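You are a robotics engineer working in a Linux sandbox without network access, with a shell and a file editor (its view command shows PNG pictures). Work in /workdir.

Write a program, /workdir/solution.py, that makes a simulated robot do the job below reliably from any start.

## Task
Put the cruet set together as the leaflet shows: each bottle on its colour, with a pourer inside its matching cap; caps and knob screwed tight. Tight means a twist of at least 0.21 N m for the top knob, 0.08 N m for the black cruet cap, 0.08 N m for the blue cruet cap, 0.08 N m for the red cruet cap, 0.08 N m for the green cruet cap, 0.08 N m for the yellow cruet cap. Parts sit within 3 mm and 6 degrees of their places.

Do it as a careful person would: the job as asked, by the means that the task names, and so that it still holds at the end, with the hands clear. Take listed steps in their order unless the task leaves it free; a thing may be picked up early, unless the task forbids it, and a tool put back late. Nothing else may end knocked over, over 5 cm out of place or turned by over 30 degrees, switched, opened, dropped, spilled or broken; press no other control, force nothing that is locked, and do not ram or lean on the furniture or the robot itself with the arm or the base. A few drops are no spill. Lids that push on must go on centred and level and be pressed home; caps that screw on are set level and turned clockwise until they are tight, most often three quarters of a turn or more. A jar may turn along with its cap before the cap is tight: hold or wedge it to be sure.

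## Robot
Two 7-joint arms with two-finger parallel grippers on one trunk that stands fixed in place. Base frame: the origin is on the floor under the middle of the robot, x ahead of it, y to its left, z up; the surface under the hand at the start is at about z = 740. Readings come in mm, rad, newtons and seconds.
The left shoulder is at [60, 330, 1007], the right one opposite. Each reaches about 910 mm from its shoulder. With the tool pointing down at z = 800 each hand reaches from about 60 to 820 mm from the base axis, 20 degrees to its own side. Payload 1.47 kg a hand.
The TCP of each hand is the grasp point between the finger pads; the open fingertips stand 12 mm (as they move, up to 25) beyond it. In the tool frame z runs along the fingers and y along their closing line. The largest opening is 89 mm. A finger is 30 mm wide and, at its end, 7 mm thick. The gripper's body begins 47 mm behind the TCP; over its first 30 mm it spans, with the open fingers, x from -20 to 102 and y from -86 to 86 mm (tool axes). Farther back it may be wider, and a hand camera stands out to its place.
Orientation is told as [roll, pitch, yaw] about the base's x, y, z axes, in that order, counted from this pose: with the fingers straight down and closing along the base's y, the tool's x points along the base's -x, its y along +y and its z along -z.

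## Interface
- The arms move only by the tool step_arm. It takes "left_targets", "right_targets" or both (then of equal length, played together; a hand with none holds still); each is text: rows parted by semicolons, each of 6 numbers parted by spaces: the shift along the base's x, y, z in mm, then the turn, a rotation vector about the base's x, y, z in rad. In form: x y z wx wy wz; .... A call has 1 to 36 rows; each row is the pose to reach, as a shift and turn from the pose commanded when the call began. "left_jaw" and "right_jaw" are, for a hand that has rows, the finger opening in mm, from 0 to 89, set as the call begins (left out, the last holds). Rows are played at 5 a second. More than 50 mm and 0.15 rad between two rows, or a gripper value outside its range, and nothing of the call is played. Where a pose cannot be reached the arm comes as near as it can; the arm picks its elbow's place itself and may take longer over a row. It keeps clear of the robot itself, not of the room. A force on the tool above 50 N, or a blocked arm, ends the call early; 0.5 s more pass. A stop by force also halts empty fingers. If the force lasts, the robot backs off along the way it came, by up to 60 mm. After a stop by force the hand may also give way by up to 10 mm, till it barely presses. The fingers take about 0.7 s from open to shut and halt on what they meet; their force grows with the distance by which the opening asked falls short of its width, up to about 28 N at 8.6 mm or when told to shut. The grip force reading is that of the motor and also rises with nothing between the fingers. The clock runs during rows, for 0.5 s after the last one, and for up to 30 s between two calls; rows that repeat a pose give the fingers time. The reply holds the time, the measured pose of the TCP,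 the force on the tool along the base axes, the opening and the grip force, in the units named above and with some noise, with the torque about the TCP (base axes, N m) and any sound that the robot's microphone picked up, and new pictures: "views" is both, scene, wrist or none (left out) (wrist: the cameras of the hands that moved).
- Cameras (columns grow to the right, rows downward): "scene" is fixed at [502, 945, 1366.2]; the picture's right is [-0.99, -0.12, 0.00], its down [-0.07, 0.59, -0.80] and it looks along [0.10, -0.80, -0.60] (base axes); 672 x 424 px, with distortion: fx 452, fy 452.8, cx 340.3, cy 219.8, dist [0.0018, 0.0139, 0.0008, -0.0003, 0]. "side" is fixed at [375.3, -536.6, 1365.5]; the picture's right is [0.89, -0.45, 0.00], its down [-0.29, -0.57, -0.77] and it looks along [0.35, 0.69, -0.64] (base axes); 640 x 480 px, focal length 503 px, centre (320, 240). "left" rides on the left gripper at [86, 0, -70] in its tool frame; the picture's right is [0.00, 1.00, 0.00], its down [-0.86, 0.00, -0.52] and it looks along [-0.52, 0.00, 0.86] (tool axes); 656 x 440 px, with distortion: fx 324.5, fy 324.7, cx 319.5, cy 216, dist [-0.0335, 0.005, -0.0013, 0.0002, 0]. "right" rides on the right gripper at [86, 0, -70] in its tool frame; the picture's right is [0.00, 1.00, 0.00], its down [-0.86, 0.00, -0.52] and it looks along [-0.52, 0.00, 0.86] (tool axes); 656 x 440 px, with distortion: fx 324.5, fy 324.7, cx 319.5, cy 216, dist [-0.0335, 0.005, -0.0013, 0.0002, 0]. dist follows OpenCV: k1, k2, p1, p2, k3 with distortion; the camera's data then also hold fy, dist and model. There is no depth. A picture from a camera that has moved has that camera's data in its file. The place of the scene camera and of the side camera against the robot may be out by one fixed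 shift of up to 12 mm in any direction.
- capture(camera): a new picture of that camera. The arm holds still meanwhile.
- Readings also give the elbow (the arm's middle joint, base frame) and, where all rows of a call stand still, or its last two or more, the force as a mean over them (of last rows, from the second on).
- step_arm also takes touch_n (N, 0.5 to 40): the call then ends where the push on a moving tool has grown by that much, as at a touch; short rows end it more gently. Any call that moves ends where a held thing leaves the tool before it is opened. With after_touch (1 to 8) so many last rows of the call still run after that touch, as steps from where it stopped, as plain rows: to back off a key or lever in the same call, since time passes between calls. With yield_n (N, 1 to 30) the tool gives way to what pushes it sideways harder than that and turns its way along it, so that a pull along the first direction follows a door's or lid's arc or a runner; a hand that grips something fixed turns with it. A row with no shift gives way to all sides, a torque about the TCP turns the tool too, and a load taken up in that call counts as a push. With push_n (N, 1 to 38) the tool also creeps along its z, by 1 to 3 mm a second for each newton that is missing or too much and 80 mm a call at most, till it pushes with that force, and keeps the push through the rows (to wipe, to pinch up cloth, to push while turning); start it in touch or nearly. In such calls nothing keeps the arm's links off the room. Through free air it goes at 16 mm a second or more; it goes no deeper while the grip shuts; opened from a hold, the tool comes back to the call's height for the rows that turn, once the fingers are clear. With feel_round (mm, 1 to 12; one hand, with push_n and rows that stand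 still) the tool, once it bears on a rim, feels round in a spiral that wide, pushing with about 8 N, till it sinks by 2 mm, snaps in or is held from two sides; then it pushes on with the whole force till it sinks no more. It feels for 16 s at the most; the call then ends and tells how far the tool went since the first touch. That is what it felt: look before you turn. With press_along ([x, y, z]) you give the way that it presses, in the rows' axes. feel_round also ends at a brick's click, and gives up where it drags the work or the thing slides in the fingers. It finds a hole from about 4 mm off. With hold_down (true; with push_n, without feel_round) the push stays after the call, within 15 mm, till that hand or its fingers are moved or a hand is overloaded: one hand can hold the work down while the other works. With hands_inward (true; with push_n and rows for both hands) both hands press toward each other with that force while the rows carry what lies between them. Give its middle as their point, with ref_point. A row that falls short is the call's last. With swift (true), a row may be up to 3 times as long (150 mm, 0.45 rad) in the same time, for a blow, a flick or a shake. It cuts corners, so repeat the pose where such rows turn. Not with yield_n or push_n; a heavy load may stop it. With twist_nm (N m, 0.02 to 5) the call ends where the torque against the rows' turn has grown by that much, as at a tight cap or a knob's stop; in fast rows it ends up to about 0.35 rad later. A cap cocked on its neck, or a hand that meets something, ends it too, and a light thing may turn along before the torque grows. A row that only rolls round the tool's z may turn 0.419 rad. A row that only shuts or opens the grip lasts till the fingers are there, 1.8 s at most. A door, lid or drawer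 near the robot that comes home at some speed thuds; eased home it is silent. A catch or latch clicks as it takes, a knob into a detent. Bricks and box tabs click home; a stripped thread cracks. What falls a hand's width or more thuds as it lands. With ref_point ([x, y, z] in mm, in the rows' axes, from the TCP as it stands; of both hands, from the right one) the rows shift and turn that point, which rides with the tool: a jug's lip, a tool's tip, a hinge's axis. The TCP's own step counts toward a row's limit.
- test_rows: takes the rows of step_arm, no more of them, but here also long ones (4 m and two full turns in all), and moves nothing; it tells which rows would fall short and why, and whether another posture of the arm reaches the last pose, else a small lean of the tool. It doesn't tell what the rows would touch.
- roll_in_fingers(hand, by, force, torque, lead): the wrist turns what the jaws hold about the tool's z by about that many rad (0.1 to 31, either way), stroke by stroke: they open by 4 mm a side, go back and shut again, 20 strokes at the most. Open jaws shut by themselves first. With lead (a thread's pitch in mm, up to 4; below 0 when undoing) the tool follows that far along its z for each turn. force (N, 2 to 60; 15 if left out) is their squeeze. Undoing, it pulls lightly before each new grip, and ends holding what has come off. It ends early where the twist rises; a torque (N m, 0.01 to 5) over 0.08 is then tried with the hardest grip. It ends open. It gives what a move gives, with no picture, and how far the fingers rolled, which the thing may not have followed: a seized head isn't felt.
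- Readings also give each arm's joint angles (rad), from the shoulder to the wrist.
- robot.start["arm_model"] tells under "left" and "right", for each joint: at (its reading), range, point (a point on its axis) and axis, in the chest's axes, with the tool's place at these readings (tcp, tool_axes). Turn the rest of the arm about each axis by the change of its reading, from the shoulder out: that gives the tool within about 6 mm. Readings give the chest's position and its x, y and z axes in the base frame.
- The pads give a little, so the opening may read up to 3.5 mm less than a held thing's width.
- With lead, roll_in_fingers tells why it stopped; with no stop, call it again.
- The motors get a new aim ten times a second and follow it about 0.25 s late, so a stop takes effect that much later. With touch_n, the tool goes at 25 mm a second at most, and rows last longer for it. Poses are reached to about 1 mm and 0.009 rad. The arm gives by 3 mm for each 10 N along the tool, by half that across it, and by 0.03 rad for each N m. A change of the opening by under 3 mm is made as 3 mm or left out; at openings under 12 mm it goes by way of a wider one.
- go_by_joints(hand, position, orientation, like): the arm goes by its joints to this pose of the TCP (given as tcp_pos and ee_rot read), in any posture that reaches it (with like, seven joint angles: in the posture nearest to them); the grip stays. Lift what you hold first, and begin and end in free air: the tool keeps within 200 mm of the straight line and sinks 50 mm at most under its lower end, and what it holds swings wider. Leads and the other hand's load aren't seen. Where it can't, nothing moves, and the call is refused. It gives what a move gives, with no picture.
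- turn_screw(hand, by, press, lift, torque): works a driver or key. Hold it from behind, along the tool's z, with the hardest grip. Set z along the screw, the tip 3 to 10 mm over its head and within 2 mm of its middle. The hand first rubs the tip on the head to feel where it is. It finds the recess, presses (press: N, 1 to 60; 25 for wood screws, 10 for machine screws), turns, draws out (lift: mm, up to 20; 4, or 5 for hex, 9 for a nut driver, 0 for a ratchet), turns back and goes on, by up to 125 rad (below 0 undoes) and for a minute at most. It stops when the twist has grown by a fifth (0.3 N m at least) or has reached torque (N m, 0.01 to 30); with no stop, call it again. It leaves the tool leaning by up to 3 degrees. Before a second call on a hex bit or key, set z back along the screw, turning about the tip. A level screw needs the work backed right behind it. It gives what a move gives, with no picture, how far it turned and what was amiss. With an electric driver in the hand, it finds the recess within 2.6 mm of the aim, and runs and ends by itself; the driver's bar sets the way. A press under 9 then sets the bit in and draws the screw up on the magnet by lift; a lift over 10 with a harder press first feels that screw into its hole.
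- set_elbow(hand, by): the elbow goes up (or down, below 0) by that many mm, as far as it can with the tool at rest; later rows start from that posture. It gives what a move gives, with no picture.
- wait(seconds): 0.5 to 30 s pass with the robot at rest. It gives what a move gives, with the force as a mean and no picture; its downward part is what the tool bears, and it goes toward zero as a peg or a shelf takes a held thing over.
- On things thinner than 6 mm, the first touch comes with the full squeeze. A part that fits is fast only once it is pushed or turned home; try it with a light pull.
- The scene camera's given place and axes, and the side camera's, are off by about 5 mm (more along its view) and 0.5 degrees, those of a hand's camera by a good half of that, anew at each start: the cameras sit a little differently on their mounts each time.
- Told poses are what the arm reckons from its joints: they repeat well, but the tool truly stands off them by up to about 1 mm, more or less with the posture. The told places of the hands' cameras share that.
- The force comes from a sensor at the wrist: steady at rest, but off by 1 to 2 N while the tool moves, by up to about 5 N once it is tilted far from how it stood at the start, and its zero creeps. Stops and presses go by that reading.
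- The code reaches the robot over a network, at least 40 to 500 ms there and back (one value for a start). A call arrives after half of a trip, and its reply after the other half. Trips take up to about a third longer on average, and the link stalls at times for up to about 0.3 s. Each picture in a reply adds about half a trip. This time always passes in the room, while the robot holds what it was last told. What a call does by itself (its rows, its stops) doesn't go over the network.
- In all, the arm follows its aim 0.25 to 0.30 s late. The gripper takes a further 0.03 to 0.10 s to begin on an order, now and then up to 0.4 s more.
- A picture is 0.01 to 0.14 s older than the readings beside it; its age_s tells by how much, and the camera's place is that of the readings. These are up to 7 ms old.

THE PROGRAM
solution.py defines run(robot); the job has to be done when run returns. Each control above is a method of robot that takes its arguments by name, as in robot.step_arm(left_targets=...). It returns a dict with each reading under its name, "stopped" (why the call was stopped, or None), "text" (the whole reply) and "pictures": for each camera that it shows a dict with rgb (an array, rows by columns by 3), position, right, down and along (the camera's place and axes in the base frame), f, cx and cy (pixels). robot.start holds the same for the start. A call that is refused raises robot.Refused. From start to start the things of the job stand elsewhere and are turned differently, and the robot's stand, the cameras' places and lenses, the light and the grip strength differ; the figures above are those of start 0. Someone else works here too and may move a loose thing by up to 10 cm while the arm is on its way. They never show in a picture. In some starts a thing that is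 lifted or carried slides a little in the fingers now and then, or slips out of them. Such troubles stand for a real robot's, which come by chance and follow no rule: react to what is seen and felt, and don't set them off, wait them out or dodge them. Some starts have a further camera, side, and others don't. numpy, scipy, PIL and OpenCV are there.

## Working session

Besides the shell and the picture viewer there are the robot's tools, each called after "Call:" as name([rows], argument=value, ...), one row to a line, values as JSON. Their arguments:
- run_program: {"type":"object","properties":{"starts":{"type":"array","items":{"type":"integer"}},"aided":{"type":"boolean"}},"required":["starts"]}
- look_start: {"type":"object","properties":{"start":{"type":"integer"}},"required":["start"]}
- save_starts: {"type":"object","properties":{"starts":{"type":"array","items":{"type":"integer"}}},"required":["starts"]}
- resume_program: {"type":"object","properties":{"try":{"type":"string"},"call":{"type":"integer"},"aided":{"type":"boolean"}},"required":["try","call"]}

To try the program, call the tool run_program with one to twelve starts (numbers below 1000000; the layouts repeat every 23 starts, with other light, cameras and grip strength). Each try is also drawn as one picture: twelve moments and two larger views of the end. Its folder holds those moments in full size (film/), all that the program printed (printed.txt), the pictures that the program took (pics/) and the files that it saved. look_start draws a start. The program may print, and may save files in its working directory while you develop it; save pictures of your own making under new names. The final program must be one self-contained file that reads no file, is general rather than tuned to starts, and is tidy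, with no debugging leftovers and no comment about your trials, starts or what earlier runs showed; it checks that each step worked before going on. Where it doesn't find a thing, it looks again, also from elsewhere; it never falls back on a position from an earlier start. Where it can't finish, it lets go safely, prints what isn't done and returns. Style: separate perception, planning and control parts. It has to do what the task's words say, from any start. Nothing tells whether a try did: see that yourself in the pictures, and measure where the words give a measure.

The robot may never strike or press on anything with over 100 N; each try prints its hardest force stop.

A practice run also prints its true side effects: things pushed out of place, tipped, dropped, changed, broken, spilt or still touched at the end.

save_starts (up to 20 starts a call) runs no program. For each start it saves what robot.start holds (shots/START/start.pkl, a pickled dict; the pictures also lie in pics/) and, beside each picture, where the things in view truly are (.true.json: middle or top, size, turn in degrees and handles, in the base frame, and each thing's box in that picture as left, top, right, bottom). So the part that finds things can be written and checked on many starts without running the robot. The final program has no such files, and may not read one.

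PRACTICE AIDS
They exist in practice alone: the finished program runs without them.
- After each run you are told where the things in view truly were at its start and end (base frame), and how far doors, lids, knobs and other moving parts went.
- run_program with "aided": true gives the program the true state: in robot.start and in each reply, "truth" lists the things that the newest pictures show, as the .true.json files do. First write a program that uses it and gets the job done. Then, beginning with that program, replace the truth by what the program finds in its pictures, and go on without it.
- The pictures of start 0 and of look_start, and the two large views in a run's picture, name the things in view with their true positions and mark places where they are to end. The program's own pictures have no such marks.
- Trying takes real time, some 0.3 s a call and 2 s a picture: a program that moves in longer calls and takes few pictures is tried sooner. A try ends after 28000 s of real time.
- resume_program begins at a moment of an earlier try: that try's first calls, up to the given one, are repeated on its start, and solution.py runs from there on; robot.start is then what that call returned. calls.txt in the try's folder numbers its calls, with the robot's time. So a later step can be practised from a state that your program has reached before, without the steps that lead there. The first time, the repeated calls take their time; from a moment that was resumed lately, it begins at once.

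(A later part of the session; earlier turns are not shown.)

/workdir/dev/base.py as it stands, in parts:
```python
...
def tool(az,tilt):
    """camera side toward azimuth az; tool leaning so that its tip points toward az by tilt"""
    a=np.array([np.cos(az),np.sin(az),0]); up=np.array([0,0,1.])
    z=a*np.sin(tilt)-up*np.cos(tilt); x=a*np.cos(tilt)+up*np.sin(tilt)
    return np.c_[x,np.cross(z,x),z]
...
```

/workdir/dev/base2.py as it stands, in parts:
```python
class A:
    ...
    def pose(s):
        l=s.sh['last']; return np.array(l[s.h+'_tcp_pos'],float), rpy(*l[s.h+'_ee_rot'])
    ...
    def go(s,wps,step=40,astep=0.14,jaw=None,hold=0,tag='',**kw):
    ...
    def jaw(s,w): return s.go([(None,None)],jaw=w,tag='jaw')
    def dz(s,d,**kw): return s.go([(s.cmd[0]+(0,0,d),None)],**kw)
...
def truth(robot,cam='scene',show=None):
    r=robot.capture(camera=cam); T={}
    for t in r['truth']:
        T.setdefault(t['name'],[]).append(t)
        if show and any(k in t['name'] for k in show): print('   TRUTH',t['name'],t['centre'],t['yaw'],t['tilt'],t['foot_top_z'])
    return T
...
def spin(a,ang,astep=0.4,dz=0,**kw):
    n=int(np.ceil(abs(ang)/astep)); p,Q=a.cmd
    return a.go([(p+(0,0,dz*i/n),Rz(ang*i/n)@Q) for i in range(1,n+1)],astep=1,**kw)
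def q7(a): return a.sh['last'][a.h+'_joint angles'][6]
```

```bash
cd /workdir && cat runs/011_start5/printed.txt | cut -c1-220
```

```text
jaw left 139.0 [606.0, 260.4, 916.6] [0.007, 0.003, 0.405] F [0.2, 0.1, -0.3] T [-0.01, 0.03, 0.0] w 44.0 0.1 q7 -2.463 
 left 140.8 [605.9, 260.5, 995.6] [0.007, 0.003, 0.405] F [0.1, 0.1, 0.0] T [0.0, 0.01, 0.0] w 44.0 0.0 q7 -2.494 
 left 143.6 [606.5, 261.0, 996.3] [0.01, 0.005, 2.903] F [0.4, 0.0, -0.2] T [0.0, 0.05, 0.0] w 44.0 0.0 q7 -0.073 
ring [591.96853006 203.72284788] 1.3264502315156905
 left 146.7 [665.9, 6.7, 926.0] [0.002, 0.0, -3.135] F [0.0, -0.1, 0.0] T [0.02, -0.01, 0.0] w 44.0 0.0 q7 0.572 
 left 148.8 [664.8, 5.1, 892.1] [0.002, -0.002, -3.135] F [0.3, 0.2, 0.0] T [-0.03, 0.04, 0.0] w 36.1 0.0 q7 0.583 
 left 150.2 [665.4, 5.7, 859.4] [0.002, 0.0, -3.135] F [0.5, 0.1, -0.1] T [-0.01, 0.08, 0.0] w 36.1 0.1 q7 0.586 
jaw left 151.4 [664.9, 4.7, 859.6] [0.002, 0.0, -3.135] F [0.5, 0.5, 0.3] T [-0.04, 0.06, 0.01] w 22.1 23.2 q7 0.588 
 left 152.4 [664.9, 5.0, 924.9] [0.002, -0.002, -3.135] F [0.5, 0.0, -0.7] T [0.01, 0.08, 0.01] w 22.1 22.9 q7 0.572 
 left 156.8 [591.3, 204.0, 911.2] [0.002, 0.0, -1.812] F [0.0, 0.2, -0.5] T [-0.02, 0.01, 0.01] w 22.1 23.0 q7 1.578 
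ins left 162.6 [592.1, 203.7, 865.4] [0.002, 0.0, -1.812] F [0.3, 0.0, 0.2] T [0.01, 0.04, 0.0] w 22.1 23.3 q7 1.597 ["stopped in row 25 (left hand): the force on the tool changed by as much as was asked; the commanded p
   TRUTH cruet stand [606.0, 260.0, 815.0] -14.0 0 [740.0, 890.0]
   TRUTH ring guard [611.0, 257.0, 802.0] 58.0 0 [792.0, 812.0]
   TRUTH black banded cruet [592.0, 204.0, 805.0] -14.0 1 [756.0, 853.0]
   TRUTH black cruet cap [519.0, -100.0, 766.0] -172.0 0 [750.0, 783.0]
jaw left 163.7 [592.1, 203.7, 865.4] [0.002, 0.0, -1.812] F [0.1, 0.0, 0.0] T [0.01, 0.01, 0.0] w 31.9 0.0 q7 1.597 
 left 164.9 [591.8, 204.2, 964.4] [0.002, 0.0, -1.812] F [0.3, 0.2, -0.4] T [-0.02, 0.04, 0.0] w 31.9 0.1 q7 1.583 
   TRUTH cruet stand [606.0, 260.0, 815.0] -14.0 0 [740.0, 890.0]
   TRUTH ring guard [611.0, 257.0, 802.0] 58.0 0 [792.0, 812.0]
   TRUTH black banded cruet [591.0, 204.0, 804.0] -14.0 0 [756.0, 853.0]
   TRUTH black cruet cap [519.0, -100.0, 766.0] -172.0 0 [750.0, 783.0]
 left 168.8 [487.2, 30.6, 820.6] [-0.003, 0.003, -3.142] F [0.3, 0.4, 0.1] T [-0.06, 0.04, 0.0] w 25.2 0.1 q7 0.737 
 left 170.2 [486.4, 30.7, 789.5] [-0.003, 0.003, -3.142] F [0.1, 0.2, -0.2] T [-0.03, 0.02, 0.0] w 25.2 0.0 q7 0.759 
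jaw left 171.2 [487.4, 30.7, 789.5] [-0.003, 0.003, -3.142] F [0.3, 0.2, 0.3] T [-0.01, 0.03, 0.0] w 11.2 22.9 q7 0.757 
 left 172.8 [487.0, 31.0, 960.4] [-0.003, 0.002, -3.14] F [0.5, -0.3, -0.3] T [0.04, 0.07, 0.0] w 11.2 22.9 q7 0.667 
   TRUTH black banded cruet [591.0, 204.0, 804.0] -14.0 0 [756.0, 853.0]
   TRUTH black cruet cap [519.0, -100.0, 766.0] -172.0 0 [750.0, 783.0]
 left 176.1 [590.7, 203.8, 895.7] [0.0, 0.0, -1.817] F [0.0, 0.3, -0.1] T [-0.04, -0.01, -0.01] w 11.2 23.4 q7 1.578 
pourer left 177.4 [591.1, 204.1, 894.4] [0.0, -0.002, -1.817] F [0.4, 0.2, -0.3] T [-0.03, 0.06, 0.0] w 11.2 23.3 q7 1.576 
pourer left 178.6 [591.1, 204.1, 894.5] [0.0, -0.002, -1.817] F [0.2, 0.2, 0.0] T [-0.02, 0.03, 0.0] w 11.2 22.8 q7 1.576 
pourer left 179.8 [591.2, 204.0, 892.5] [0.0, -0.002, -1.817] F [0.2, -0.1, 0.1] T [0.01, 0.03, 0.0] w 11.2 22.6 q7 1.578 
pourer left 181.0 [591.0, 204.1, 891.6] [0.0, -0.002, -1.817] F [0.4, -0.2, 0.1] T [0.03, 0.05, 0.0] w 11.2 22.8 q7 1.578 
pourer left 182.2 [591.1, 204.1, 890.5] [0.0, -0.002, -1.817] F [0.4, -0.1, -0.2] T [0.03, 0.05, 0.0] w 11.2 23.0 q7 1.578 
pourer left 183.4 [591.0, 204.1, 889.3] [0.0, -0.002, -1.817] F [0.2, 0.0, -0.1] T [-0.01, 0.01, 0.0] w 11.2 22.8 q7 1.578 
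pourer left 184.6 [591.0, 204.0, 889.4] [0.0, -0.002, -1.817] F [0.3, 0.2, -0.1] T [-0.03, 0.03, 0.0] w 11.2 22.6 q7 1.578 
pourer left 185.8 [591.1, 204.1, 887.5] [0.0, -0.002, -1.817] F [0.4, -0.2, -0.2] T [0.03, 0.04, -0.01] w 11.2 22.7 q7 1.578 
pourer left 187.0 [591.1, 203.8, 886.5] [0.0, -0.002, -1.817] F [0.1, 0.1, 0.1] T [-0.01, 0.0, 0.0] w 11.2 23.2 q7 1.578 
pourer left 188.2 [591.3, 204.1, 885.3] [0.0, -0.002, -1.817] F [0.1, -0.1, -0.1] T [0.01, 0.01, -0.01] w 11.2 23.1 q7 1.578 
pourer left 189.4 [591.4, 204.1, 885.4] [0.0, -0.002, -1.817] F [0.2, 0.0, 0.1] T [0.0, 0.02, 0.0] w 11.2 22.3 q7 1.578 
pourer left 190.6 [591.3, 204.1, 883.5] [0.0, -0.002, -1.817] F [0.0, 0.2, 0.0] T [-0.02, 0.0, 0.0] w 11.2 22.6 q7 1.578 
pourer left 191.8 [591.2, 204.0, 882.6] [0.0, -0.002, -1.817] F [0.3, 0.1, 0.0] T [-0.02, 0.04, 0.0] w 11.2 23.1 q7 1.578 
pourer left 193.0 [591.3, 204.2, 881.7] [0.0, -0.002, -1.817] F [0.3, 0.3, 0.3] T [-0.04, 0.02, 0.0] w 11.2 23.6 q7 1.578 
pourer left 194.2 [591.4, 204.1, 881.7] [0.002, -0.002, -1.817] F [0.2, -0.2, 2.0] T [0.02, 0.02, 0.0] w 11.2 22.9 q7 1.578 
pourer left 195.4 [591.6, 204.0, 881.6] [0.002, 0.0, -1.817] F [-0.5, 0.2, 3.9] T [-0.01, -0.02, 0.0] w 11.2 23.2 q7 1.578 
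   TRUTH black banded cruet [591.0, 204.0, 804.0] -14.0 0 [756.0, 853.0]
   TRUTH pourer [617.0, 19.0, 763.0] -128.0 0 [750.0, 776.0]
   TRUTH pourer [591.0, 204.0, 855.0] -128.0 0 [842.0, 868.0]
   TRUTH pourer [723.0, 30.0, 763.0] -27.0 0 [750.0, 776.0]
   TRUTH pourer [573.0, -76.0, 763.0] -26.0 0 [750.0, 776.0]
   TRUTH pourer [761.0, 36.0, 763.0] -2.0 0 [750.0, 776.0]
   TRUTH black cruet cap [519.0, -100.0, 766.0] -172.0 0 [750.0, 783.0]
jaw left 196.9 [591.3, 204.1, 881.5] [0.0, -0.002, -1.817] F [0.2, 0.3, 0.0] T [-0.05, 0.03, 0.0] w 21.6 0.0 q7 1.578 
 left 198.1 [591.1, 204.0, 960.2] [0.0, -0.002, -1.817] F [0.0, 0.2, 0.1] T [-0.03, 0.01, 0.0] w 21.6 0.1 q7 1.571 
   TRUTH black banded cruet [591.0, 204.0, 804.0] -14.0 0 [756.0, 853.0]
   TRUTH pourer [617.0, 19.0, 763.0] -128.0 0 [750.0, 776.0]
   TRUTH pourer [591.0, 204.0, 855.0] -128.0 0 [842.0, 868.0]
   TRUTH pourer [723.0, 30.0, 763.0] -27.0 0 [750.0, 776.0]
   TRUTH pourer [573.0, -76.0, 763.0] -26.0 0 [750.0, 776.0]
   TRUTH pourer [761.0, 36.0, 763.0] -2.0 0 [750.0, 776.0]
   TRUTH black cruet cap [519.0, -100.0, 766.0] -172.0 0 [750.0, 783.0]
 left 202.0 [519.1, -100.1, 826.9] [-0.003, 0.004, -3.142] F [0.3, 0.0, -0.3] T [0.01, 0.04, 0.0] w 45.6 0.0 q7 0.902 
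 left 203.4 [519.1, -99.9, 794.0] [-0.003, 0.006, -3.14] F [0.1, 0.1, 0.1] T [-0.02, 0.02, 0.01] w 45.6 0.1 q7 0.911 
jaw left 205.1 [519.0, -99.9, 794.0] [-0.003, 0.006, -3.142] F [0.2, 0.2, 0.1] T [-0.05, 0.02, 0.0] w 30.5 22.6 q7 0.911 
 left 207.5 [519.1, -100.0, 979.5] [-0.003, 0.006, -3.14] F [0.1, 0.5, -0.2] T [-0.07, 0.01, 0.0] w 30.5 22.5 q7 0.869 
 left 210.7 [591.6, 203.9, 918.2] [-0.002, 0.007, -1.815] F [0.2, 0.1, -0.1] T [-0.01, 0.04, 0.0] w 30.5 22.7 q7 1.578 
 left 212.0 [591.4, 203.8, 918.2] [-0.003, 0.003, -0.991] F [0.2, 0.3, -0.3] T [-0.04, 0.02, 0.0] w 30.5 22.8 q7 2.37 
cap left 219.0 [591.1, 203.9, 890.0] [-0.004, 0.004, -0.995] F [0.1, 0.1, 0.5] T [-0.01, 0.06, 0.0] w 30.5 22.6 q7 2.367 ["stopped in row 31 (left hand): the force on the tool changed by as much as was asked; the command
   TRUTH black banded cruet [590.0, 204.0, 805.0] -14.0 0 [756.0, 853.0]
   TRUTH black cruet cap [590.0, 204.0, 863.0] -49.0 0 [846.0, 879.0]
turn left 220.3 [591.5, 203.8, 889.6] [-0.002, 0.0, -1.594] F [-0.9, 0.6, 4.8] T [-0.01, 0.07, 0.02] w 30.5 23.1 q7 1.789 
   TRUTH black banded cruet [591.0, 204.0, 804.0] -19.0 0 [756.0, 853.0]
   TRUTH black cruet cap [591.0, 204.0, 862.0] -84.0 0 [846.0, 879.0]
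turn left 221.6 [592.0, 203.7, 889.3] [-0.003, 0.005, -2.196] F [-0.4, 0.6, 4.8] T [-0.01, 0.18, 0.01] w 30.5 23.1 q7 1.213 
   TRUTH black banded cruet [592.0, 204.0, 805.0] -21.0 0 [756.0, 853.0]
   TRUTH black cruet cap [592.0, 204.0, 862.0] -118.0 0 [845.0, 879.0]
turn left 223.3 [592.1, 204.2, 889.0] [-0.002, 0.003, -2.791] F [-0.1, 1.0, 4.7] T [0.03, 0.04, 0.02] w 30.5 22.8 q7 0.635 
   TRUTH black banded cruet [592.0, 204.0, 804.0] -23.0 0 [756.0, 853.0]
   TRUTH black cruet cap [592.0, 204.0, 862.0] -153.0 0 [845.0, 878.0]
turn left 224.6 [591.8, 204.3, 888.8] [-0.003, 0.007, 2.889] F [-0.3, 1.0, 4.8] T [-0.02, 0.0, 0.02] w 30.5 22.8 q7 0.052 
   TRUTH black banded cruet [592.0, 204.0, 804.0] -24.0 0 [756.0, 853.0]
   TRUTH black cruet cap [592.0, 204.0, 861.0] 173.0 0 [845.0, 878.0]
turn left 225.9 [592.0, 204.3, 888.5] [-0.007, 0.005, 2.288] F [0.1, 0.5, 6.2] T [0.01, 0.18, 0.02] w 30.5 22.5 q7 -0.525 
   TRUTH black banded cruet [592.0, 204.0, 804.0] -25.0 0 [756.0, 853.0]
   TRUTH black cruet cap [592.0, 203.0, 861.0] 139.0 0 [845.0, 878.0]
turn left 227.6 [592.3, 204.0, 888.3] [-0.007, 0.0, 1.688] F [0.5, 0.6, 4.1] T [-0.06, 0.08, 0.01] w 30.5 22.5 q7 -1.101 
   TRUTH black banded cruet [593.0, 203.0, 805.0] -26.0 0 [756.0, 853.0]
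   TRUTH black cruet cap [592.0, 203.0, 861.0] 104.0 0 [844.0, 878.0]
turn left 229.3 [592.9, 204.0, 887.8] [-0.007, 0.0, 1.087] F [0.4, 0.5, 5.9] T [-0.01, 0.15, 0.01] w 30.5 22.7 q7 -1.677 
   TRUTH black banded cruet [593.0, 203.0, 804.0] -28.0 0 [756.0, 853.0]
   TRUTH black cruet cap [593.0, 203.0, 861.0] 70.0 0 [844.0, 877.0]
turn left 230.7 [592.5, 203.1, 887.7] [-0.005, -0.009, 0.487] F [0.9, 0.5, 5.8] T [0.04, 0.05, 0.01] w 30.5 22.9 q7 -2.241 
   TRUTH black banded cruet [592.0, 202.0, 805.0] -29.0 1 [756.0, 853.0]
   TRUTH black cruet cap [592.0, 202.0, 860.0] 35.0 1 [844.0, 877.0]
jaw left 232.2 [592.3, 203.0, 887.8] [-0.005, -0.009, 0.484] F [0.4, 0.0, -0.2] T [-0.01, 0.07, 0.0] w 37.5 0.1 q7 -2.243 
 left 236.1 [591.1, 204.1, 884.3] [0.0, 0.0, -1.148] F [0.3, 0.2, -0.1] T [-0.03, 0.05, 0.01] w 37.5 0.2 q7 2.201 
jaw left 237.1 [591.1, 204.1, 884.3] [-0.001, 0.0, -1.148] F [0.4, 0.2, -0.1] T [-0.04, 0.08, 0.01] w 30.5 22.8 q7 2.201 
turn left 238.3 [591.9, 204.7, 884.4] [0.002, 0.001, -1.751] F [0.3, 0.3, 4.3] T [-0.01, 0.15, 0.02] w 30.5 23.4 q7 1.62 
   TRUTH black banded cruet [592.0, 202.0, 805.0] -32.0 1 [756.0, 854.0]
   TRUTH black cruet cap [591.0, 202.0, 860.0] 0.0 1 [843.0, 877.0]
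turn left 239.6 [592.5, 204.7, 884.0] [0.002, 0.007, -2.354] F [1.3, 0.1, 3.9] T [-0.03, -0.05, 0.02] w 30.5 22.6 q7 1.042 
   TRUTH black banded cruet [592.0, 202.0, 805.0] -33.0 1 [756.0, 854.0]
   TRUTH black cruet cap [591.0, 203.0, 860.0] -34.0 1 [843.0, 877.0]
turn left 241.3 [592.9, 203.7, 883.5] [-0.005, 0.009, -2.951] F [1.6, 0.0, 4.8] T [0.03, 0.06, 0.02] w 30.5 22.7 q7 0.471 
   TRUTH black banded cruet [592.0, 202.0, 805.0] -34.0 1 [756.0, 853.0]
   TRUTH black cruet cap [591.0, 203.0, 860.0] -68.0 1 [843.0, 876.0]
turn left 242.6 [592.8, 203.5, 883.3] [-0.002, 0.009, 2.733] F [0.9, -1.2, 4.8] T [-0.06, 0.04, 0.01] w 30.5 23.1 q7 -0.11 
   TRUTH black banded cruet [591.0, 203.0, 805.0] -36.0 1 [756.0, 854.0]
   TRUTH black cruet cap [591.0, 204.0, 859.0] -103.0 1 [843.0, 876.0]
turn left 244.5 [592.3, 202.8, 883.1] [-0.003, 0.005, 2.128] F [-0.5, -1.2, 5.8] T [-0.07, 0.08, 0.02] w 30.5 22.6 q7 -0.691 
   TRUTH black banded cruet [591.0, 203.0, 805.0] -39.0 1 [756.0, 854.0]
   TRUTH black cruet cap [591.0, 204.0, 859.0] -137.0 1 [842.0, 876.0]
turn left 245.9 [591.5, 203.5, 882.8] [-0.005, 0.005, 1.527] F [-0.9, -0.5, 4.3] T [0.03, 0.12, 0.02] w 30.5 22.9 q7 -1.269 
   TRUTH black banded cruet [591.0, 204.0, 805.0] -44.0 1 [756.0, 854.0]
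   TRUTH black cruet cap [591.0, 205.0, 859.0] -172.0 1 [842.0, 876.0]
turn left 247.2 [591.3, 203.7, 882.5] [-0.002, 0.002, 0.932] F [-2.2, 0.1, 6.8] T [0.03, 0.26, 0.03] w 30.5 22.7 q7 -1.834 
   TRUTH black banded cruet [591.0, 205.0, 805.0] -46.0 1 [756.0, 854.0]
   TRUTH black cruet cap [592.0, 205.0, 859.0] 154.0 1 [842.0, 875.0]
turn left 248.5 [591.2, 204.3, 882.2] [0.0, 0.004, 0.328] F [-1.7, 0.7, 5.4] T [0.05, 0.21, 0.01] w 30.5 22.8 q7 -2.407 
   TRUTH black banded cruet [592.0, 205.0, 805.0] -48.0 1 [756.0, 854.0]
   TRUTH black cruet cap [593.0, 205.0, 858.0] 120.0 1 [842.0, 875.0]
jaw left 250.1 [591.2, 204.4, 882.2] [-0.002, 0.004, 0.33] F [0.4, 0.0, 0.0] T [0.0, 0.06, 0.0] w 37.5 0.1 q7 -2.405 
 left 253.3 [590.9, 204.8, 879.2] [-0.004, -0.002, -1.141] F [0.3, -0.2, 0.4] T [0.02, 0.04, 0.0] w 37.5 0.1 q7 2.192 
jaw left 254.3 [590.6, 204.9, 879.1] [-0.004, -0.002, -1.143] F [0.4, 0.0, -0.1] T [0.0, 0.07, 0.0] w 30.5 22.7 q7 2.19 
turn left 255.5 [591.5, 204.1, 878.6] [-0.003, 0.0, -1.747] F [-0.8, -1.0, 5.7] T [-0.06, 0.19, 0.02] w 30.5 23.4 q7 1.614 
   TRUTH black banded cruet [591.0, 204.0, 804.0] -55.0 0 [756.0, 853.0]
   TRUTH black cruet cap [591.0, 204.0, 858.0] 85.0 0 [841.0, 874.0]
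turn left 256.8 [591.6, 204.2, 878.3] [-0.007, 0.002, -2.344] F [-1.2, 0.1, 5.2] T [0.02, 0.21, 0.02] w 30.5 23.3 q7 1.044 
   TRUTH black banded cruet [591.0, 204.0, 804.0] -55.0 0 [756.0, 853.0]
   TRUTH black cruet cap [591.0, 204.0, 858.0] 51.0 0 [841.0, 874.0]
turn left 258.3 [591.5, 204.9, 878.2] [-0.002, 0.002, -2.947] F [-0.6, 0.5, 5.1] T [0.0, 0.14, 0.01] w 30.5 22.8 q7 0.461 
   TRUTH black banded cruet [592.0, 204.0, 805.0] -56.0 0 [756.0, 853.0]
   TRUTH black cruet cap [592.0, 205.0, 857.0] 16.0 0 [841.0, 874.0]
turn left 259.4 [590.6, 204.7, 878.1] [-0.007, 0.005, -3.105] F [-0.8, -0.2, 0.9] T [0.02, 0.09, 0.08] w 30.5 23.2 q7 0.316 ['stopped in row 3 (left hand): the torque grew by the amount asked; the commanded pose is now t
   TRUTH black banded cruet [591.0, 204.0, 805.0] -50.0 0 [756.0, 853.0]
   TRUTH black cruet cap [591.0, 204.0, 857.0] 7.0 0 [841.0, 874.0]
```

```bash
cd /workdir && tail -3 runs/011_start5/calls.txt; cat > dev/e8.py <<'E'
def run(robot):
    sh={'last':robot.wait(seconds=0.5)}; a=A(robot,'left',sh)
    a.jaw(38); a.dz(8,hold=2)
    def fix():
        for i in range(2):
            p,Q=a.pose(); a.go([(a.cmd[0]+np.array([591.3,204,z])-p,None)],hold=2,tag='fix')
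    z=886
    a.go([(None,tool(np.arctan2(a.cmd[1][1,0],a.cmd[1][0,0]),0))])
    spin(a,2.4-q7(a)); fix(); a.jaw(0); a.dz(-2,hold=2)
    for i in range(16):
        l=spin(a,-0.3,astep=0.1,dz=-0.13,twist_nm=0.05,hold=2,tag='turn'); truth(robot,'scene',show=['black'])
        if l['stopped']: break
    a.jaw(38); spin(a,2.4-q7(a)); z=884; fix(); a.jaw(0)
    for d in (-1.5,-1.5,-1.5,-1.5):
        a.dz(d,hold=3,tag='press')
        for i in range(6):
            l=spin(a,-0.1,astep=0.05,hold=3,tag='tight'); truth(robot,'scene',show=['black'])
    a.jaw(38); a.dz(60); truth(robot,'scene',show=['black','stand'])
E
cat dev/base.py dev/base2.py dev/e8.py > solution.py
```

```text
151 258.4 s capture
152 259.4 s step_arm
153 259.5 s capture
```

Call:
resume_program(try="011_start5", call=153, aided=true)

```text
start 5: the program ran to its end; ended at 333 s after 79 calls; force stops 0; side effects: none; picture: runs/012_start5/film.png
truly, at the start (base frame, mm): cruet stand middle [608.0, 261.0, 815.0], turned -5.0 degrees; short sleeve middle [505.0, 508.0, 768.0], turned -41.0 degrees; long sleeve middle [569.0, 635.0, 773.0], turned -96.0 degrees; ring guard middle [634.0, 493.0, 760.0], turned 90.0 degrees; black banded cruet middle [665.0, 5.0, 798.0], turned -90.0 degrees; pourer middle [617.0, 19.0, 763.0], turned -128.0 degrees; blue banded cruet middle [553.0, 99.0, 798.0], turned -156.0 degrees; pourer middle [487.0, 31.0, 763.0], turned 155.0 degrees; red banded cruet middle [701.0, 101.0, 798.0], turned -54.0 degrees; pourer middle [723.0, 30.0, 763.0], turned -27.0 degrees; green banded cruet middle [565.0, 5.0, 798.0], turned -90.0 degrees; pourer middle [573.0, -76.0, 763.0], turned -26.0 degrees; yellow banded cruet middle [629.0, 105.0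, 798.0], turned 174.0 degrees; pourer middle [761.0, 36.0, 763.0], turned -2.0 degrees; top knob middle [510.0, 425.0, 763.0], turned 90.0 degrees; black cruet cap middle [519.0, -100.0, 766.0], turned -172.0 degrees
truly, at the end (base frame, mm): cruet stand middle [606.0, 260.0, 815.0], turned -14.0 degrees; short sleeve middle [605.0, 260.0, 774.0], turned -32.0 degrees; long sleeve middle [605.0, 260.0, 845.0], turned -107.0 degrees; ring guard middle [611.0, 257.0, 802.0], turned 57.0 degrees; black banded cruet middle [591.0, 203.0, 804.0], turned -177.0 degrees; pourer middle [617.0, 19.0, 763.0], turned -128.0 degrees; blue banded cruet middle [553.0, 99.0, 798.0], turned -156.0 degrees; pourer middle [591.0, 203.0, 855.0], turned 69.0 degrees; red banded cruet middle [701.0, 101.0, 798.0], turned -54.0 degrees; pourer middle [723.0, 30.0, 763.0], turned -27.0 degrees; green banded cruet middle [565.0, 5.0, 798.0], turned -90.0 degrees; pourer middle [573.0, -76.0, 763.0], turned -26.0 degrees; yellow banded cruet middle [629.0, 105.0, 798.0], turned 174.0 degrees; pourer middle [761.0, 36.0, 763.0], turned -2.0 degrees; top knob middle [606.0, 260.0, 897.0], turned -89.0 degrees; black cruet cap middle [591.0, 203.0, 857.0], turned 155.0 degrees
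TH black cruet cap [591.0, 203.0, 856.0] -166.0 0 [840.0, 873.0]
tight left 318.4 [592.5, 203.6, 884.1] [0.007, 0.002, -2.794] F [0.4, -0.7, 8.0] T [0.05, 0.07, 0.01] w 30.8 22.9 q7 0.604 
   TRUTH black banded cruet [591.0, 202.0, 804.0] -145.0 0 [756.0, 853.0]
   TRUTH black cruet cap [591.0, 203.0, 856.0] -172.0 0 [840.0, 873.0]
press left 320.0 [592.6, 203.6, 884.1] [0.007, 0.003, -2.794] F [0.2, -0.5, 9.2] T [0.05, 0.13, 0.01] w 30.8 23.3 q7 0.602 
tight left 321.6 [592.6, 203.8, 884.0] [0.007, 0.005, -2.892] F [0.0, 0.1, 9.2] T [0.02, 0.1, 0.01] w 30.8 22.2 q7 0.51 
   TRUTH black banded cruet [591.0, 203.0, 804.0] -149.0 0 [756.0, 853.0]
   TRUTH black cruet cap [591.0, 203.0, 856.0] -177.0 0 [840.0, 873.0]
tight left 323.3 [592.8, 203.5, 884.0] [0.003, 0.004, -2.988] F [0.4, 0.3, 9.6] T [0.06, 0.07, 0.01] w 30.8 22.6 q7 0.419 
   TRUTH black banded cruet [591.0, 203.0, 804.0] -155.0 0 [756.0, 853.0]
   TRUTH black cruet cap [591.0, 203.0, 856.0] 177.0 0 [840.0, 873.0]
tight left 325.0 [592.6, 203.5, 883.9] [0.005, 0.003, -3.091] F [0.9, -0.1, 9.3] T [0.03, 0.1, 0.02] w 30.8 22.8 q7 0.319 
   TRUTH black banded cruet [591.0, 203.0, 804.0] -160.0 0 [756.0, 853.0]
   TRUTH black cruet cap [591.0, 203.0, 856.0] 172.0 0 [840.0, 873.0]
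tight left 326.7 [592.6, 203.8, 883.9] [0.005, 0.005, 3.089] F [0.1, -0.1, 9.6] T [-0.01, 0.13, 0.02] w 30.8 22.7 q7 0.22 
   TRUTH black banded cruet [591.0, 203.0, 804.0] -166.0 0 [756.0, 853.0]
   TRUTH black cruet cap [591.0, 203.0, 856.0] 166.0 0 [840.0, 873.0]
tight left 328.4 [592.8, 203.7, 883.9] [0.002, 0.007, 2.993] F [0.7, 0.3, 9.4] T [0.0, 0.07, 0.02] w 30.8 22.8 q7 0.129 
   TRUTH black banded cruet [591.0, 203.0, 804.0] -171.0 0 [756.0, 853.0]
   TRUTH black cruet cap [591.0, 203.0, 856.0] 161.0 0 [840.0, 873.0]
tight left 330.1 [592.9, 203.4, 883.9] [0.002, 0.007, 2.89] F [0.9, -0.4, 9.4] T [0.03, 0.09, 0.02] w 30.8 22.5 q7 0.03 
   TRUTH black banded cruet [591.0, 203.0, 804.0] -177.0 0 [756.0, 853.0]
   TRUTH black cruet cap [591.0, 203.0, 856.0] 155.0 0 [840.0, 873.0]
jaw left 331.6 [592.7, 203.3, 883.9] [0.002, 0.007, 2.89] F [0.6, 0.1, 0.3] T [-0.01, 0.1, 0.01] w 38.1 0.2 q7 0.03 
 left 332.6 [590.9, 204.0, 937.3] [0.003, -0.002, 2.89] F [0.6, -0.4, -0.5] T [0.06, 0.11, 0.01] w 38.1 0.1 q7 0.017 
   TRUTH cruet stand [606.0, 260.0, 815.0] -14.0 0 [740.0, 890.0]
   TRUTH black banded cruet [591.0, 203.0, 804.0] -177.0 0 [756.0, 853.0]
   TRUTH black cruet cap [591.0, 203.0, 857.0] 155.0 0 [840.0, 873.0]
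```

```bash
cd /workdir; cat > dev/pp.py <<'E'
import sys,re
out=''
for l in open(sys.argv[1]):
    l=l.rstrip()
    if 'TRUTH' in l:
        m=re.match(r'\s*TRUTH (.*?) \[(.*?)\] (\S+) (\S+) \[(.*?)\]',l)
        out+=' | %s %s y%s t%s'%(m[1].split()[-1],m[2].replace('.0','').replace(' ',''),m[3].replace('.0',''),m[4])
    else:
        l=re.sub(r'\[[-0-9., ]*, ([-0-9.]*)\] F',r'yaw \1 F',l).replace(', ',',')
        out+='\n'+l[:170]
print(out)
E
python3 dev/pp.py runs/012_start5/printed.txt
```

```text
jaw left 259.6 [591.2,201.6,879.0] yaw 3.14 F [-0.3,-2.6,1.0] T [0.1,0.05,0.02] w 36.7 0.0 q7 0.293
 left 260.8 [591.5,203.7,885.8] yaw -3.142 F [0.5,0.0,0.1] T [0.0,0.08,0.0] w 37.5 0.0 q7 0.286
 left 261.6 [591.6,203.9,885.7] yaw 3.142 F [0.5,0.1,0.1] T [-0.01,0.08,0.0] w 37.5 0.0 q7 0.278
 left 263.4 [591.3,202.9,885.4] yaw -1.014 F [0.3,0.2,0.0] T [-0.02,0.05,0.0] w 37.5 0.1 q7 2.323
fix left 264.6 [591.4,204.5,886.8] yaw -1.019 F [0.5,-0.2,0.2] T [0.03,0.09,0.0] w 37.5 0.1 q7 2.318
fix left 265.8 [591.2,204.2,885.4] yaw -1.019 F [0.4,0.0,-0.2] T [0.0,0.07,0.0] w 37.5 0.0 q7 2.318
jaw left 267.0 [591.3,204.2,885.5] yaw -1.019 F [0.2,-0.2,0.3] T [0.03,0.04,0.0] w 30.8 23.5 q7 2.316
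 left 268.2 [591.5,204.1,885.5] yaw -1.019 F [-0.5,0.4,3.5] T [-0.02,0.16,0.01] w 30.8 23.1 q7 2.316
turn left 270.2 [592.1,204.1,885.7] yaw -1.316 F [0.8,-0.1,2.9] T [-0.04,0.11,0.01] w 30.8 22.3 q7 2.032 | cruet 592,203,805 y-47 t0 | cap 592,203,857 y-11 t0
turn left 272.3 [592.2,204.0,885.6] yaw -1.614 F [0.3,-0.2,2.5] T [0.01,0.06,0.0] w 30.8 22.4 q7 1.745 | cruet 592,203,805 y-48 t0 | cap 592,203,857 y-28 t0
turn left 274.4 [592.3,203.8,885.5] yaw -1.92 F [0.8,-0.4,3.0] T [-0.01,0.12,0.01] w 30.8 22.8 q7 1.449 | cruet 592,202,805 y-51 t0 | cap 592,202,857 y-45 t0
turn left 276.5 [592.6,203.3,885.1] yaw -2.218 F [0.6,-0.1,3.7] T [0.0,0.03,0.01] w 30.8 22.7 q7 1.161 | cruet 592,202,805 y-52 t0 | cap 592,202,857 y-63 t0
turn left 277.7 [592.1,203.6,885.1] yaw -2.333 F [1.1,0.2,0.7] T [0.11,0.08,-0.01] w 30.8 22.8 q7 1.054 ['stopped in row 3 (left hand): the torque grew by the amount aske | cruet 591,202,805 y-54 t0 | cap 591,203,857 y-69 t0
jaw left 278.8 [591.9,203.9,885.0] yaw -2.333 F [0.5,0.0,0.3] T [0.0,0.09,0.01] w 37.5 0.1 q7 1.054
 left 280.2 [592.2,204.3,885.4] yaw -0.985 F [0.5,0.2,0.0] T [-0.01,0.07,0.0] w 37.5 0.1 q7 2.349
fix left 281.4 [591.3,202.9,883.6] yaw -0.987 F [0.6,-0.1,0.1] T [0.02,0.09,0.0] w 37.5 0.0 q7 2.346
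fix left 282.6 [591.3,204.4,884.3] yaw -0.987 F [0.4,-0.2,0.1] T [0.02,0.06,0.01] w 37.5 0.0 q7 2.344
jaw left 283.6 [591.3,204.4,884.3] yaw -0.987 F [0.4,0.1,0.1] T [-0.01,0.06,0.01] w 30.8 23.3 q7 2.344
press left 285.0 [591.5,204.3,884.3] yaw -0.987 F [-0.3,0.0,3.1] T [0.05,0.16,0.01] w 30.8 23.1 q7 2.344
tight left 286.6 [591.9,204.5,884.4] yaw -1.091 F [0.8,0.6,2.7] T [0.05,-0.04,0.01] w 30.8 22.9 q7 2.25 | cruet 592,203,804 y-60 t0 | cap 592,203,857 y-75 t0
tight left 288.3 [591.5,204.4,884.4] yaw -1.189 F [0.6,0.0,3.1] T [0.03,0.04,0.01] w 30.8 22.1 q7 2.154 | cruet 592,203,804 y-65 t0 | cap 592,203,857 y-81 t0
tight left 290.0 [592.1,204.2,884.4] yaw -1.293 F [1.5,0.2,2.9] T [-0.03,-0.06,0.02] w 30.8 22.8 q7 2.054 | cruet 592,203,804 y-71 t0 | cap 592,202,857 y-86 t0
tight left 291.7 [592.1,203.8,884.6] yaw -1.393 F [1.5,-0.2,3.4] T [0.0,-0.04,0.01] w 30.8 22.5 q7 1.96 | cruet 592,202,804 y-77 t0 | cap 592,202,857 y-92 t0
tight left 293.4 [591.8,203.9,884.6] yaw -1.487 F [1.2,-0.3,3.4] T [0.02,-0.01,0.01] w 30.8 22.9 q7 1.868 | cruet 592,202,804 y-81 t0 | cap 592,202,857 y-98 t0
tight left 295.1 [591.8,203.9,884.6] yaw -1.592 F [0.7,-0.2,3.8] T [-0.02,0.04,0.01] w 30.8 22.9 q7 1.766 | cruet 592,202,804 y-87 t0 | cap 592,202,857 y-104 t0
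press left 296.6 [591.7,203.6,884.5] yaw -1.59 F [0.7,0.3,5.3] T [0.04,0.06,0.01] w 30.8 22.3 q7 1.768
tight left 298.2 [591.5,203.9,884.2] yaw -1.686 F [0.1,0.0,5.3] T [0.01,0.11,0.01] w 30.8 22.9 q7 1.672 | cruet 591,202,804 y-91 t0 | cap 591,202,857 y-109 t0
tight left 300.0 [591.9,204.2,884.2] yaw -1.792 F [0.7,0.3,4.6] T [0.03,0.05,0.01] w 30.8 22.7 q7 1.569 | cruet 591,202,804 y-97 t0 | cap 591,202,857 y-115 t0
tight left 301.7 [592.2,204.1,884.4] yaw -1.89 F [0.9,0.2,5.1] T [0.01,0.08,0.02] w 30.8 22.9 q7 1.473 | cruet 592,202,804 y-101 t0 | cap 592,202,857 y-121 t0
tight left 303.4 [592.5,204.0,884.4] yaw -1.992 F [1.2,0.3,4.8] T [-0.03,-0.01,0.02] w 30.8 23.5 q7 1.375 | cruet 592,202,804 y-106 t0 | cap 592,202,857 y-126 t0
tight left 305.1 [592.7,203.7,884.4] yaw -2.087 F [1.5,0.1,4.6] T [-0.01,0.0,0.01] w 30.8 23.1 q7 1.283 | cruet 592,202,804 y-112 t0 | cap 592,202,857 y-132 t0
tight left 306.8 [592.2,204.0,884.4] yaw -2.194 F [1.4,-0.8,4.9] T [-0.04,0.03,0.01] w 30.8 23.1 q7 1.18 | cruet 591,202,804 y-118 t0 | cap 591,202,857 y-138 t0
press left 308.3 [592.4,203.8,884.4] yaw -2.192 F [0.1,0.0,8.1] T [0.03,0.09,0.01] w 30.8 23.2 q7 1.182
tight left 309.9 [592.4,203.8,884.3] yaw -2.29 F [-0.5,0.5,8.2] T [0.07,0.16,0.01] w 30.8 22.4 q7 1.087 | cruet 591,202,804 y-119 t0 | cap 591,202,856 y-143 t0
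tight left 311.6 [592.6,203.9,884.3] yaw -2.387 F [-0.5,0.3,8.5] T [0.08,0.21,0.01] w 30.8 22.4 q7 0.993 | cruet 591,202,804 y-124 t0 | cap 591,202,856 y-149 t0
tight left 313.3 [592.7,204.0,884.3] yaw -2.492 F [0.6,-0.4,7.7] T [0.0,0.12,0.02] w 30.8 22.9 q7 0.89 | cruet 591,202,804 y-129 t0 | cap 591,202,856 y-155 t0
tight left 315.0 [593.0,203.7,884.1] yaw -2.59 F [1.0,-0.3,8.0] T [0.0,0.07,0.01] w 30.8 23.1 q7 0.799 | cruet 592,202,804 y-134 t0 | cap 592,202,856 y-160 t0
tight left 316.7 [592.5,203.7,884.1] yaw -2.693 F [1.0,-0.8,7.3] T [-0.03,0.01,0.02] w 30.8 22.9 q7 0.702 | cruet 591,202,804 y-140 t0 | cap 591,203,856 y-166 t0
tight left 318.4 [592.5,203.6,884.1] yaw -2.794 F [0.4,-0.7,8.0] T [0.05,0.07,0.01] w 30.8 22.9 q7 0.604 | cruet 591,202,804 y-145 t0 | cap 591,203,856 y-172 t0
press left 320.0 [592.6,203.6,884.1] yaw -2.794 F [0.2,-0.5,9.2] T [0.05,0.13,0.01] w 30.8 23.3 q7 0.602
tight left 321.6 [592.6,203.8,884.0] yaw -2.892 F [0.0,0.1,9.2] T [0.02,0.1,0.01] w 30.8 22.2 q7 0.51 | cruet 591,203,804 y-149 t0 | cap 591,203,856 y-177 t0
tight left 323.3 [592.8,203.5,884.0] yaw -2.988 F [0.4,0.3,9.6] T [0.06,0.07,0.01] w 30.8 22.6 q7 0.419 | cruet 591,203,804 y-155 t0 | cap 591,203,856 y177 t0
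tight left 325.0 [592.6,203.5,883.9] yaw -3.091 F [0.9,-0.1,9.3] T [0.03,0.1,0.02] w 30.8 22.8 q7 0.319 | cruet 591,203,804 y-160 t0 | cap 591,203,856 y172 t0
tight left 326.7 [592.6,203.8,883.9] yaw 3.089 F [0.1,-0.1,9.6] T [-0.01,0.13,0.02] w 30.8 22.7 q7 0.22 | cruet 591,203,804 y-166 t0 | cap 591,203,856 y166 t0
tight left 328.4 [592.8,203.7,883.9] yaw 2.993 F [0.7,0.3,9.4] T [0.0,0.07,0.02] w 30.8 22.8 q7 0.129 | cruet 591,203,804 y-171 t0 | cap 591,203,856 y161 t0
tight left 330.1 [592.9,203.4,883.9] yaw 2.89 F [0.9,-0.4,9.4] T [0.03,0.09,0.02] w 30.8 22.5 q7 0.03 | cruet 591,203,804 y-177 t0 | cap 591,203,856 y155 t0
jaw left 331.6 [592.7,203.3,883.9] yaw 2.89 F [0.6,0.1,0.3] T [-0.01,0.1,0.01] w 38.1 0.2 q7 0.03
 left 332.6 [590.9,204.0,937.3] yaw 2.89 F [0.6,-0.4,-0.5] T [0.06,0.11,0.01] w 38.1 0.1 q7 0.017 | stand 606,260,815 y-14 t0 | cruet 591,203,804 y-177 t0 | cap 591,203,857 y155 t0
```

```bash
cd /workdir && tail -2 runs/012_start5/calls.txt; cat > dev/e9.py <<'E'
def run(robot):
    sh={'last':robot.wait(seconds=0.5)}; a=A(robot,'left',sh)
    spin(a,2.4-q7(a)); a.go([((591.3,203.5,885),None)],step=20,hold=2); a.jaw(0); a.dz(-5,hold=3,tag='press')
    u=np.array([606-591.3,260-203.5,0]); u/=np.linalg.norm(u)
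    for d in (6,3,2,2,2,2):
        a.go([(a.cmd[0]+u*d,None)],step=1.5,hold=3,tag='lean'); truth(robot,'scene',show=['black','stand','guard'])
        for i in range(3):
            l=spin(a,-0.2,astep=0.05,hold=3,tag='tight'); truth(robot,'scene',show=['black','stand'])
    a.jaw(38); a.dz(60); truth(robot,'scene',show=['black','stand'])
E
cat dev/base.py dev/base2.py dev/e9.py > solution.py
```

```text
231 332.6 s step_arm
232 332.7 s capture
```

Call:
resume_program(try="012_start5", call=232, aided=true)

```text
start 5: the program ran to its end; ended at 391 s after 56 calls; force stops 0; side effects: none; picture: runs/013_start5/film.png
truly, at the start (base frame, mm): cruet stand middle [608.0, 261.0, 815.0], turned -5.0 degrees; short sleeve middle [505.0, 508.0, 768.0], turned -41.0 degrees; long sleeve middle [569.0, 635.0, 773.0], turned -96.0 degrees; ring guard middle [634.0, 493.0, 760.0], turned 90.0 degrees; black banded cruet middle [665.0, 5.0, 798.0], turned -90.0 degrees; pourer middle [617.0, 19.0, 763.0], turned -128.0 degrees; blue banded cruet middle [553.0, 99.0, 798.0], turned -156.0 degrees; pourer middle [487.0, 31.0, 763.0], turned 155.0 degrees; red banded cruet middle [701.0, 101.0, 798.0], turned -54.0 degrees; pourer middle [723.0, 30.0, 763.0], turned -27.0 degrees; green banded cruet middle [565.0, 5.0, 798.0], turned -90.0 degrees; pourer middle [573.0, -76.0, 763.0], turned -26.0 degrees; yellow banded cruet middle [629.0, 105.0, 798.0], turned 174.0 degrees; pourer middle [761.0, 36.0, 763.0], turned -2.0 degrees; top knob middle [510.0, 425.0, 763.0], turned 90.0 degrees; black cruet cap middle [519.0, -100.0, 766.0], turned -172.0 degrees
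truly, at the end (base frame, mm): cruet stand middle [606.0, 264.0, 815.0], turned -15.0 degrees; short sleeve middle [606.0, 263.0, 774.0], turned -33.0 degrees; long sleeve middle [606.0, 264.0, 845.0], turned -108.0 degrees; ring guard middle [611.0, 261.0, 802.0], turned 56.0 degrees; black banded cruet middle [589.0, 208.0, 804.0], turned -14.0 degrees; pourer middle [617.0, 19.0, 763.0], turned -128.0 degrees; blue banded cruet middle [553.0, 99.0, 798.0], turned -156.0 degrees; red banded cruet middle [701.0, 101.0, 798.0], turned -54.0 degrees; pourer middle [723.0, 30.0, 763.0], turned -27.0 degrees; green banded cruet middle [565.0, 5.0, 798.0], turned -90.0 degrees; pourer middle [573.0, -76.0, 763.0], turned -26.0 degrees; yellow banded cruet middle [629.0, 105.0, 798.0], turned 174.0 degrees; pourer middle [761.0, 36.0, 763.0], turned -2.0 degrees; top knob middle [606.0, 264.0, 897.0], turned -51.0 degrees; black cruet cap middle [589.0, 208.0, 856.0], turned -50.0 degrees; blue cruet cap middle [763.0, -40.0, 766.0], turned -172.0 degrees
eft 378.4 [594.6, 213.0, 885.1] [0.011, 0.007, 2.473] F [-2.0, -5.1, 7.6] T [-0.35, 0.27, 0.06] w 30.5 23.2 q7 -0.386 
   TRUTH cruet stand [606.0, 264.0, 815.0] -15.0 0 [740.0, 890.0]
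   TRUTH black banded cruet [592.0, 210.0, 805.0] 33.0 3 [756.0, 855.0]
   TRUTH black cruet cap [593.0, 212.0, 857.0] -3.0 3 [840.0, 875.0]
tight left 380.5 [594.6, 213.2, 885.1] [0.01, 0.009, 2.274] F [-1.7, -4.4, 7.8] T [-0.26, 0.3, 0.04] w 30.5 22.8 q7 -0.578 
   TRUTH cruet stand [606.0, 264.0, 815.0] -15.0 0 [740.0, 890.0]
   TRUTH black banded cruet [592.0, 211.0, 805.0] 22.0 3 [755.0, 855.0]
   TRUTH black cruet cap [593.0, 212.0, 857.0] -14.0 3 [840.0, 875.0]
lean left 382.2 [594.9, 214.0, 885.2] [0.012, 0.011, 2.272] F [-1.9, -5.7, 7.8] T [-0.36, 0.38, 0.02] w 30.5 22.5 q7 -0.585 
   TRUTH cruet stand [606.0, 264.0, 815.0] -15.0 0 [740.0, 890.0]
   TRUTH ring guard [611.0, 261.0, 802.0] 57.0 0 [791.0, 813.0]
   TRUTH black banded cruet [592.0, 211.0, 805.0] 22.0 3 [755.0, 855.0]
   TRUTH black cruet cap [594.0, 213.0, 857.0] -14.0 3 [840.0, 875.0]
tight left 384.3 [594.7, 214.8, 885.3] [0.012, 0.005, 2.072] F [-3.4, -5.1, 8.5] T [-0.31, 0.58, 0.09] w 30.5 23.2 q7 -0.773 
   TRUTH cruet stand [606.0, 264.0, 815.0] -15.0 0 [740.0, 890.0]
   TRUTH black banded cruet [592.0, 211.0, 805.0] 10.0 4 [755.0, 856.0]
   TRUTH black cruet cap [594.0, 214.0, 857.0] -26.0 4 [840.0, 875.0]
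tight left 386.4 [595.5, 214.8, 885.4] [0.009, 0.005, 1.87] F [-2.8, -4.2, 8.2] T [-0.22, 0.42, 0.06] w 30.5 22.4 q7 -0.963 
   TRUTH cruet stand [606.0, 264.0, 815.0] -15.0 0 [740.0, 890.0]
   TRUTH black banded cruet [592.0, 211.0, 806.0] -1.0 4 [755.0, 856.0]
   TRUTH black cruet cap [594.0, 214.0, 857.0] -37.0 4 [840.0, 875.0]
tight left 388.5 [595.9, 215.9, 885.2] [0.005, 0.009, 1.67] F [-1.1, -3.3, 7.8] T [-0.13, 0.36, 0.02] w 30.5 23.1 q7 -1.157 
   TRUTH cruet stand [606.0, 264.0, 815.0] -15.0 0 [740.0, 890.0]
   TRUTH black banded cruet [592.0, 211.0, 806.0] -13.0 5 [755.0, 856.0]
   TRUTH black cruet cap [595.0, 215.0, 858.0] -49.0 5 [840.0, 875.0]
jaw left 390.1 [595.9, 215.6, 885.3] [0.005, 0.009, 1.67] F [0.5, -0.1, 0.2] T [0.03, 0.1, 0.01] w 38.4 0.1 q7 -1.157 
 left 391.1 [594.9, 220.0, 940.1] [0.004, 0.0, 1.679] F [0.6, -0.2, -0.3] T [0.05, 0.1, 0.01] w 38.4 0.1 q7 -1.173 
   TRUTH cruet stand [606.0, 264.0, 815.0] -15.0 0 [740.0, 890.0]
   TRUTH black banded cruet [589.0, 208.0, 804.0] -14.0 0 [756.0, 853.0]
   TRUTH black cruet cap [589.0, 208.0, 856.0] -50.0 0 [840.0, 873.0]
```

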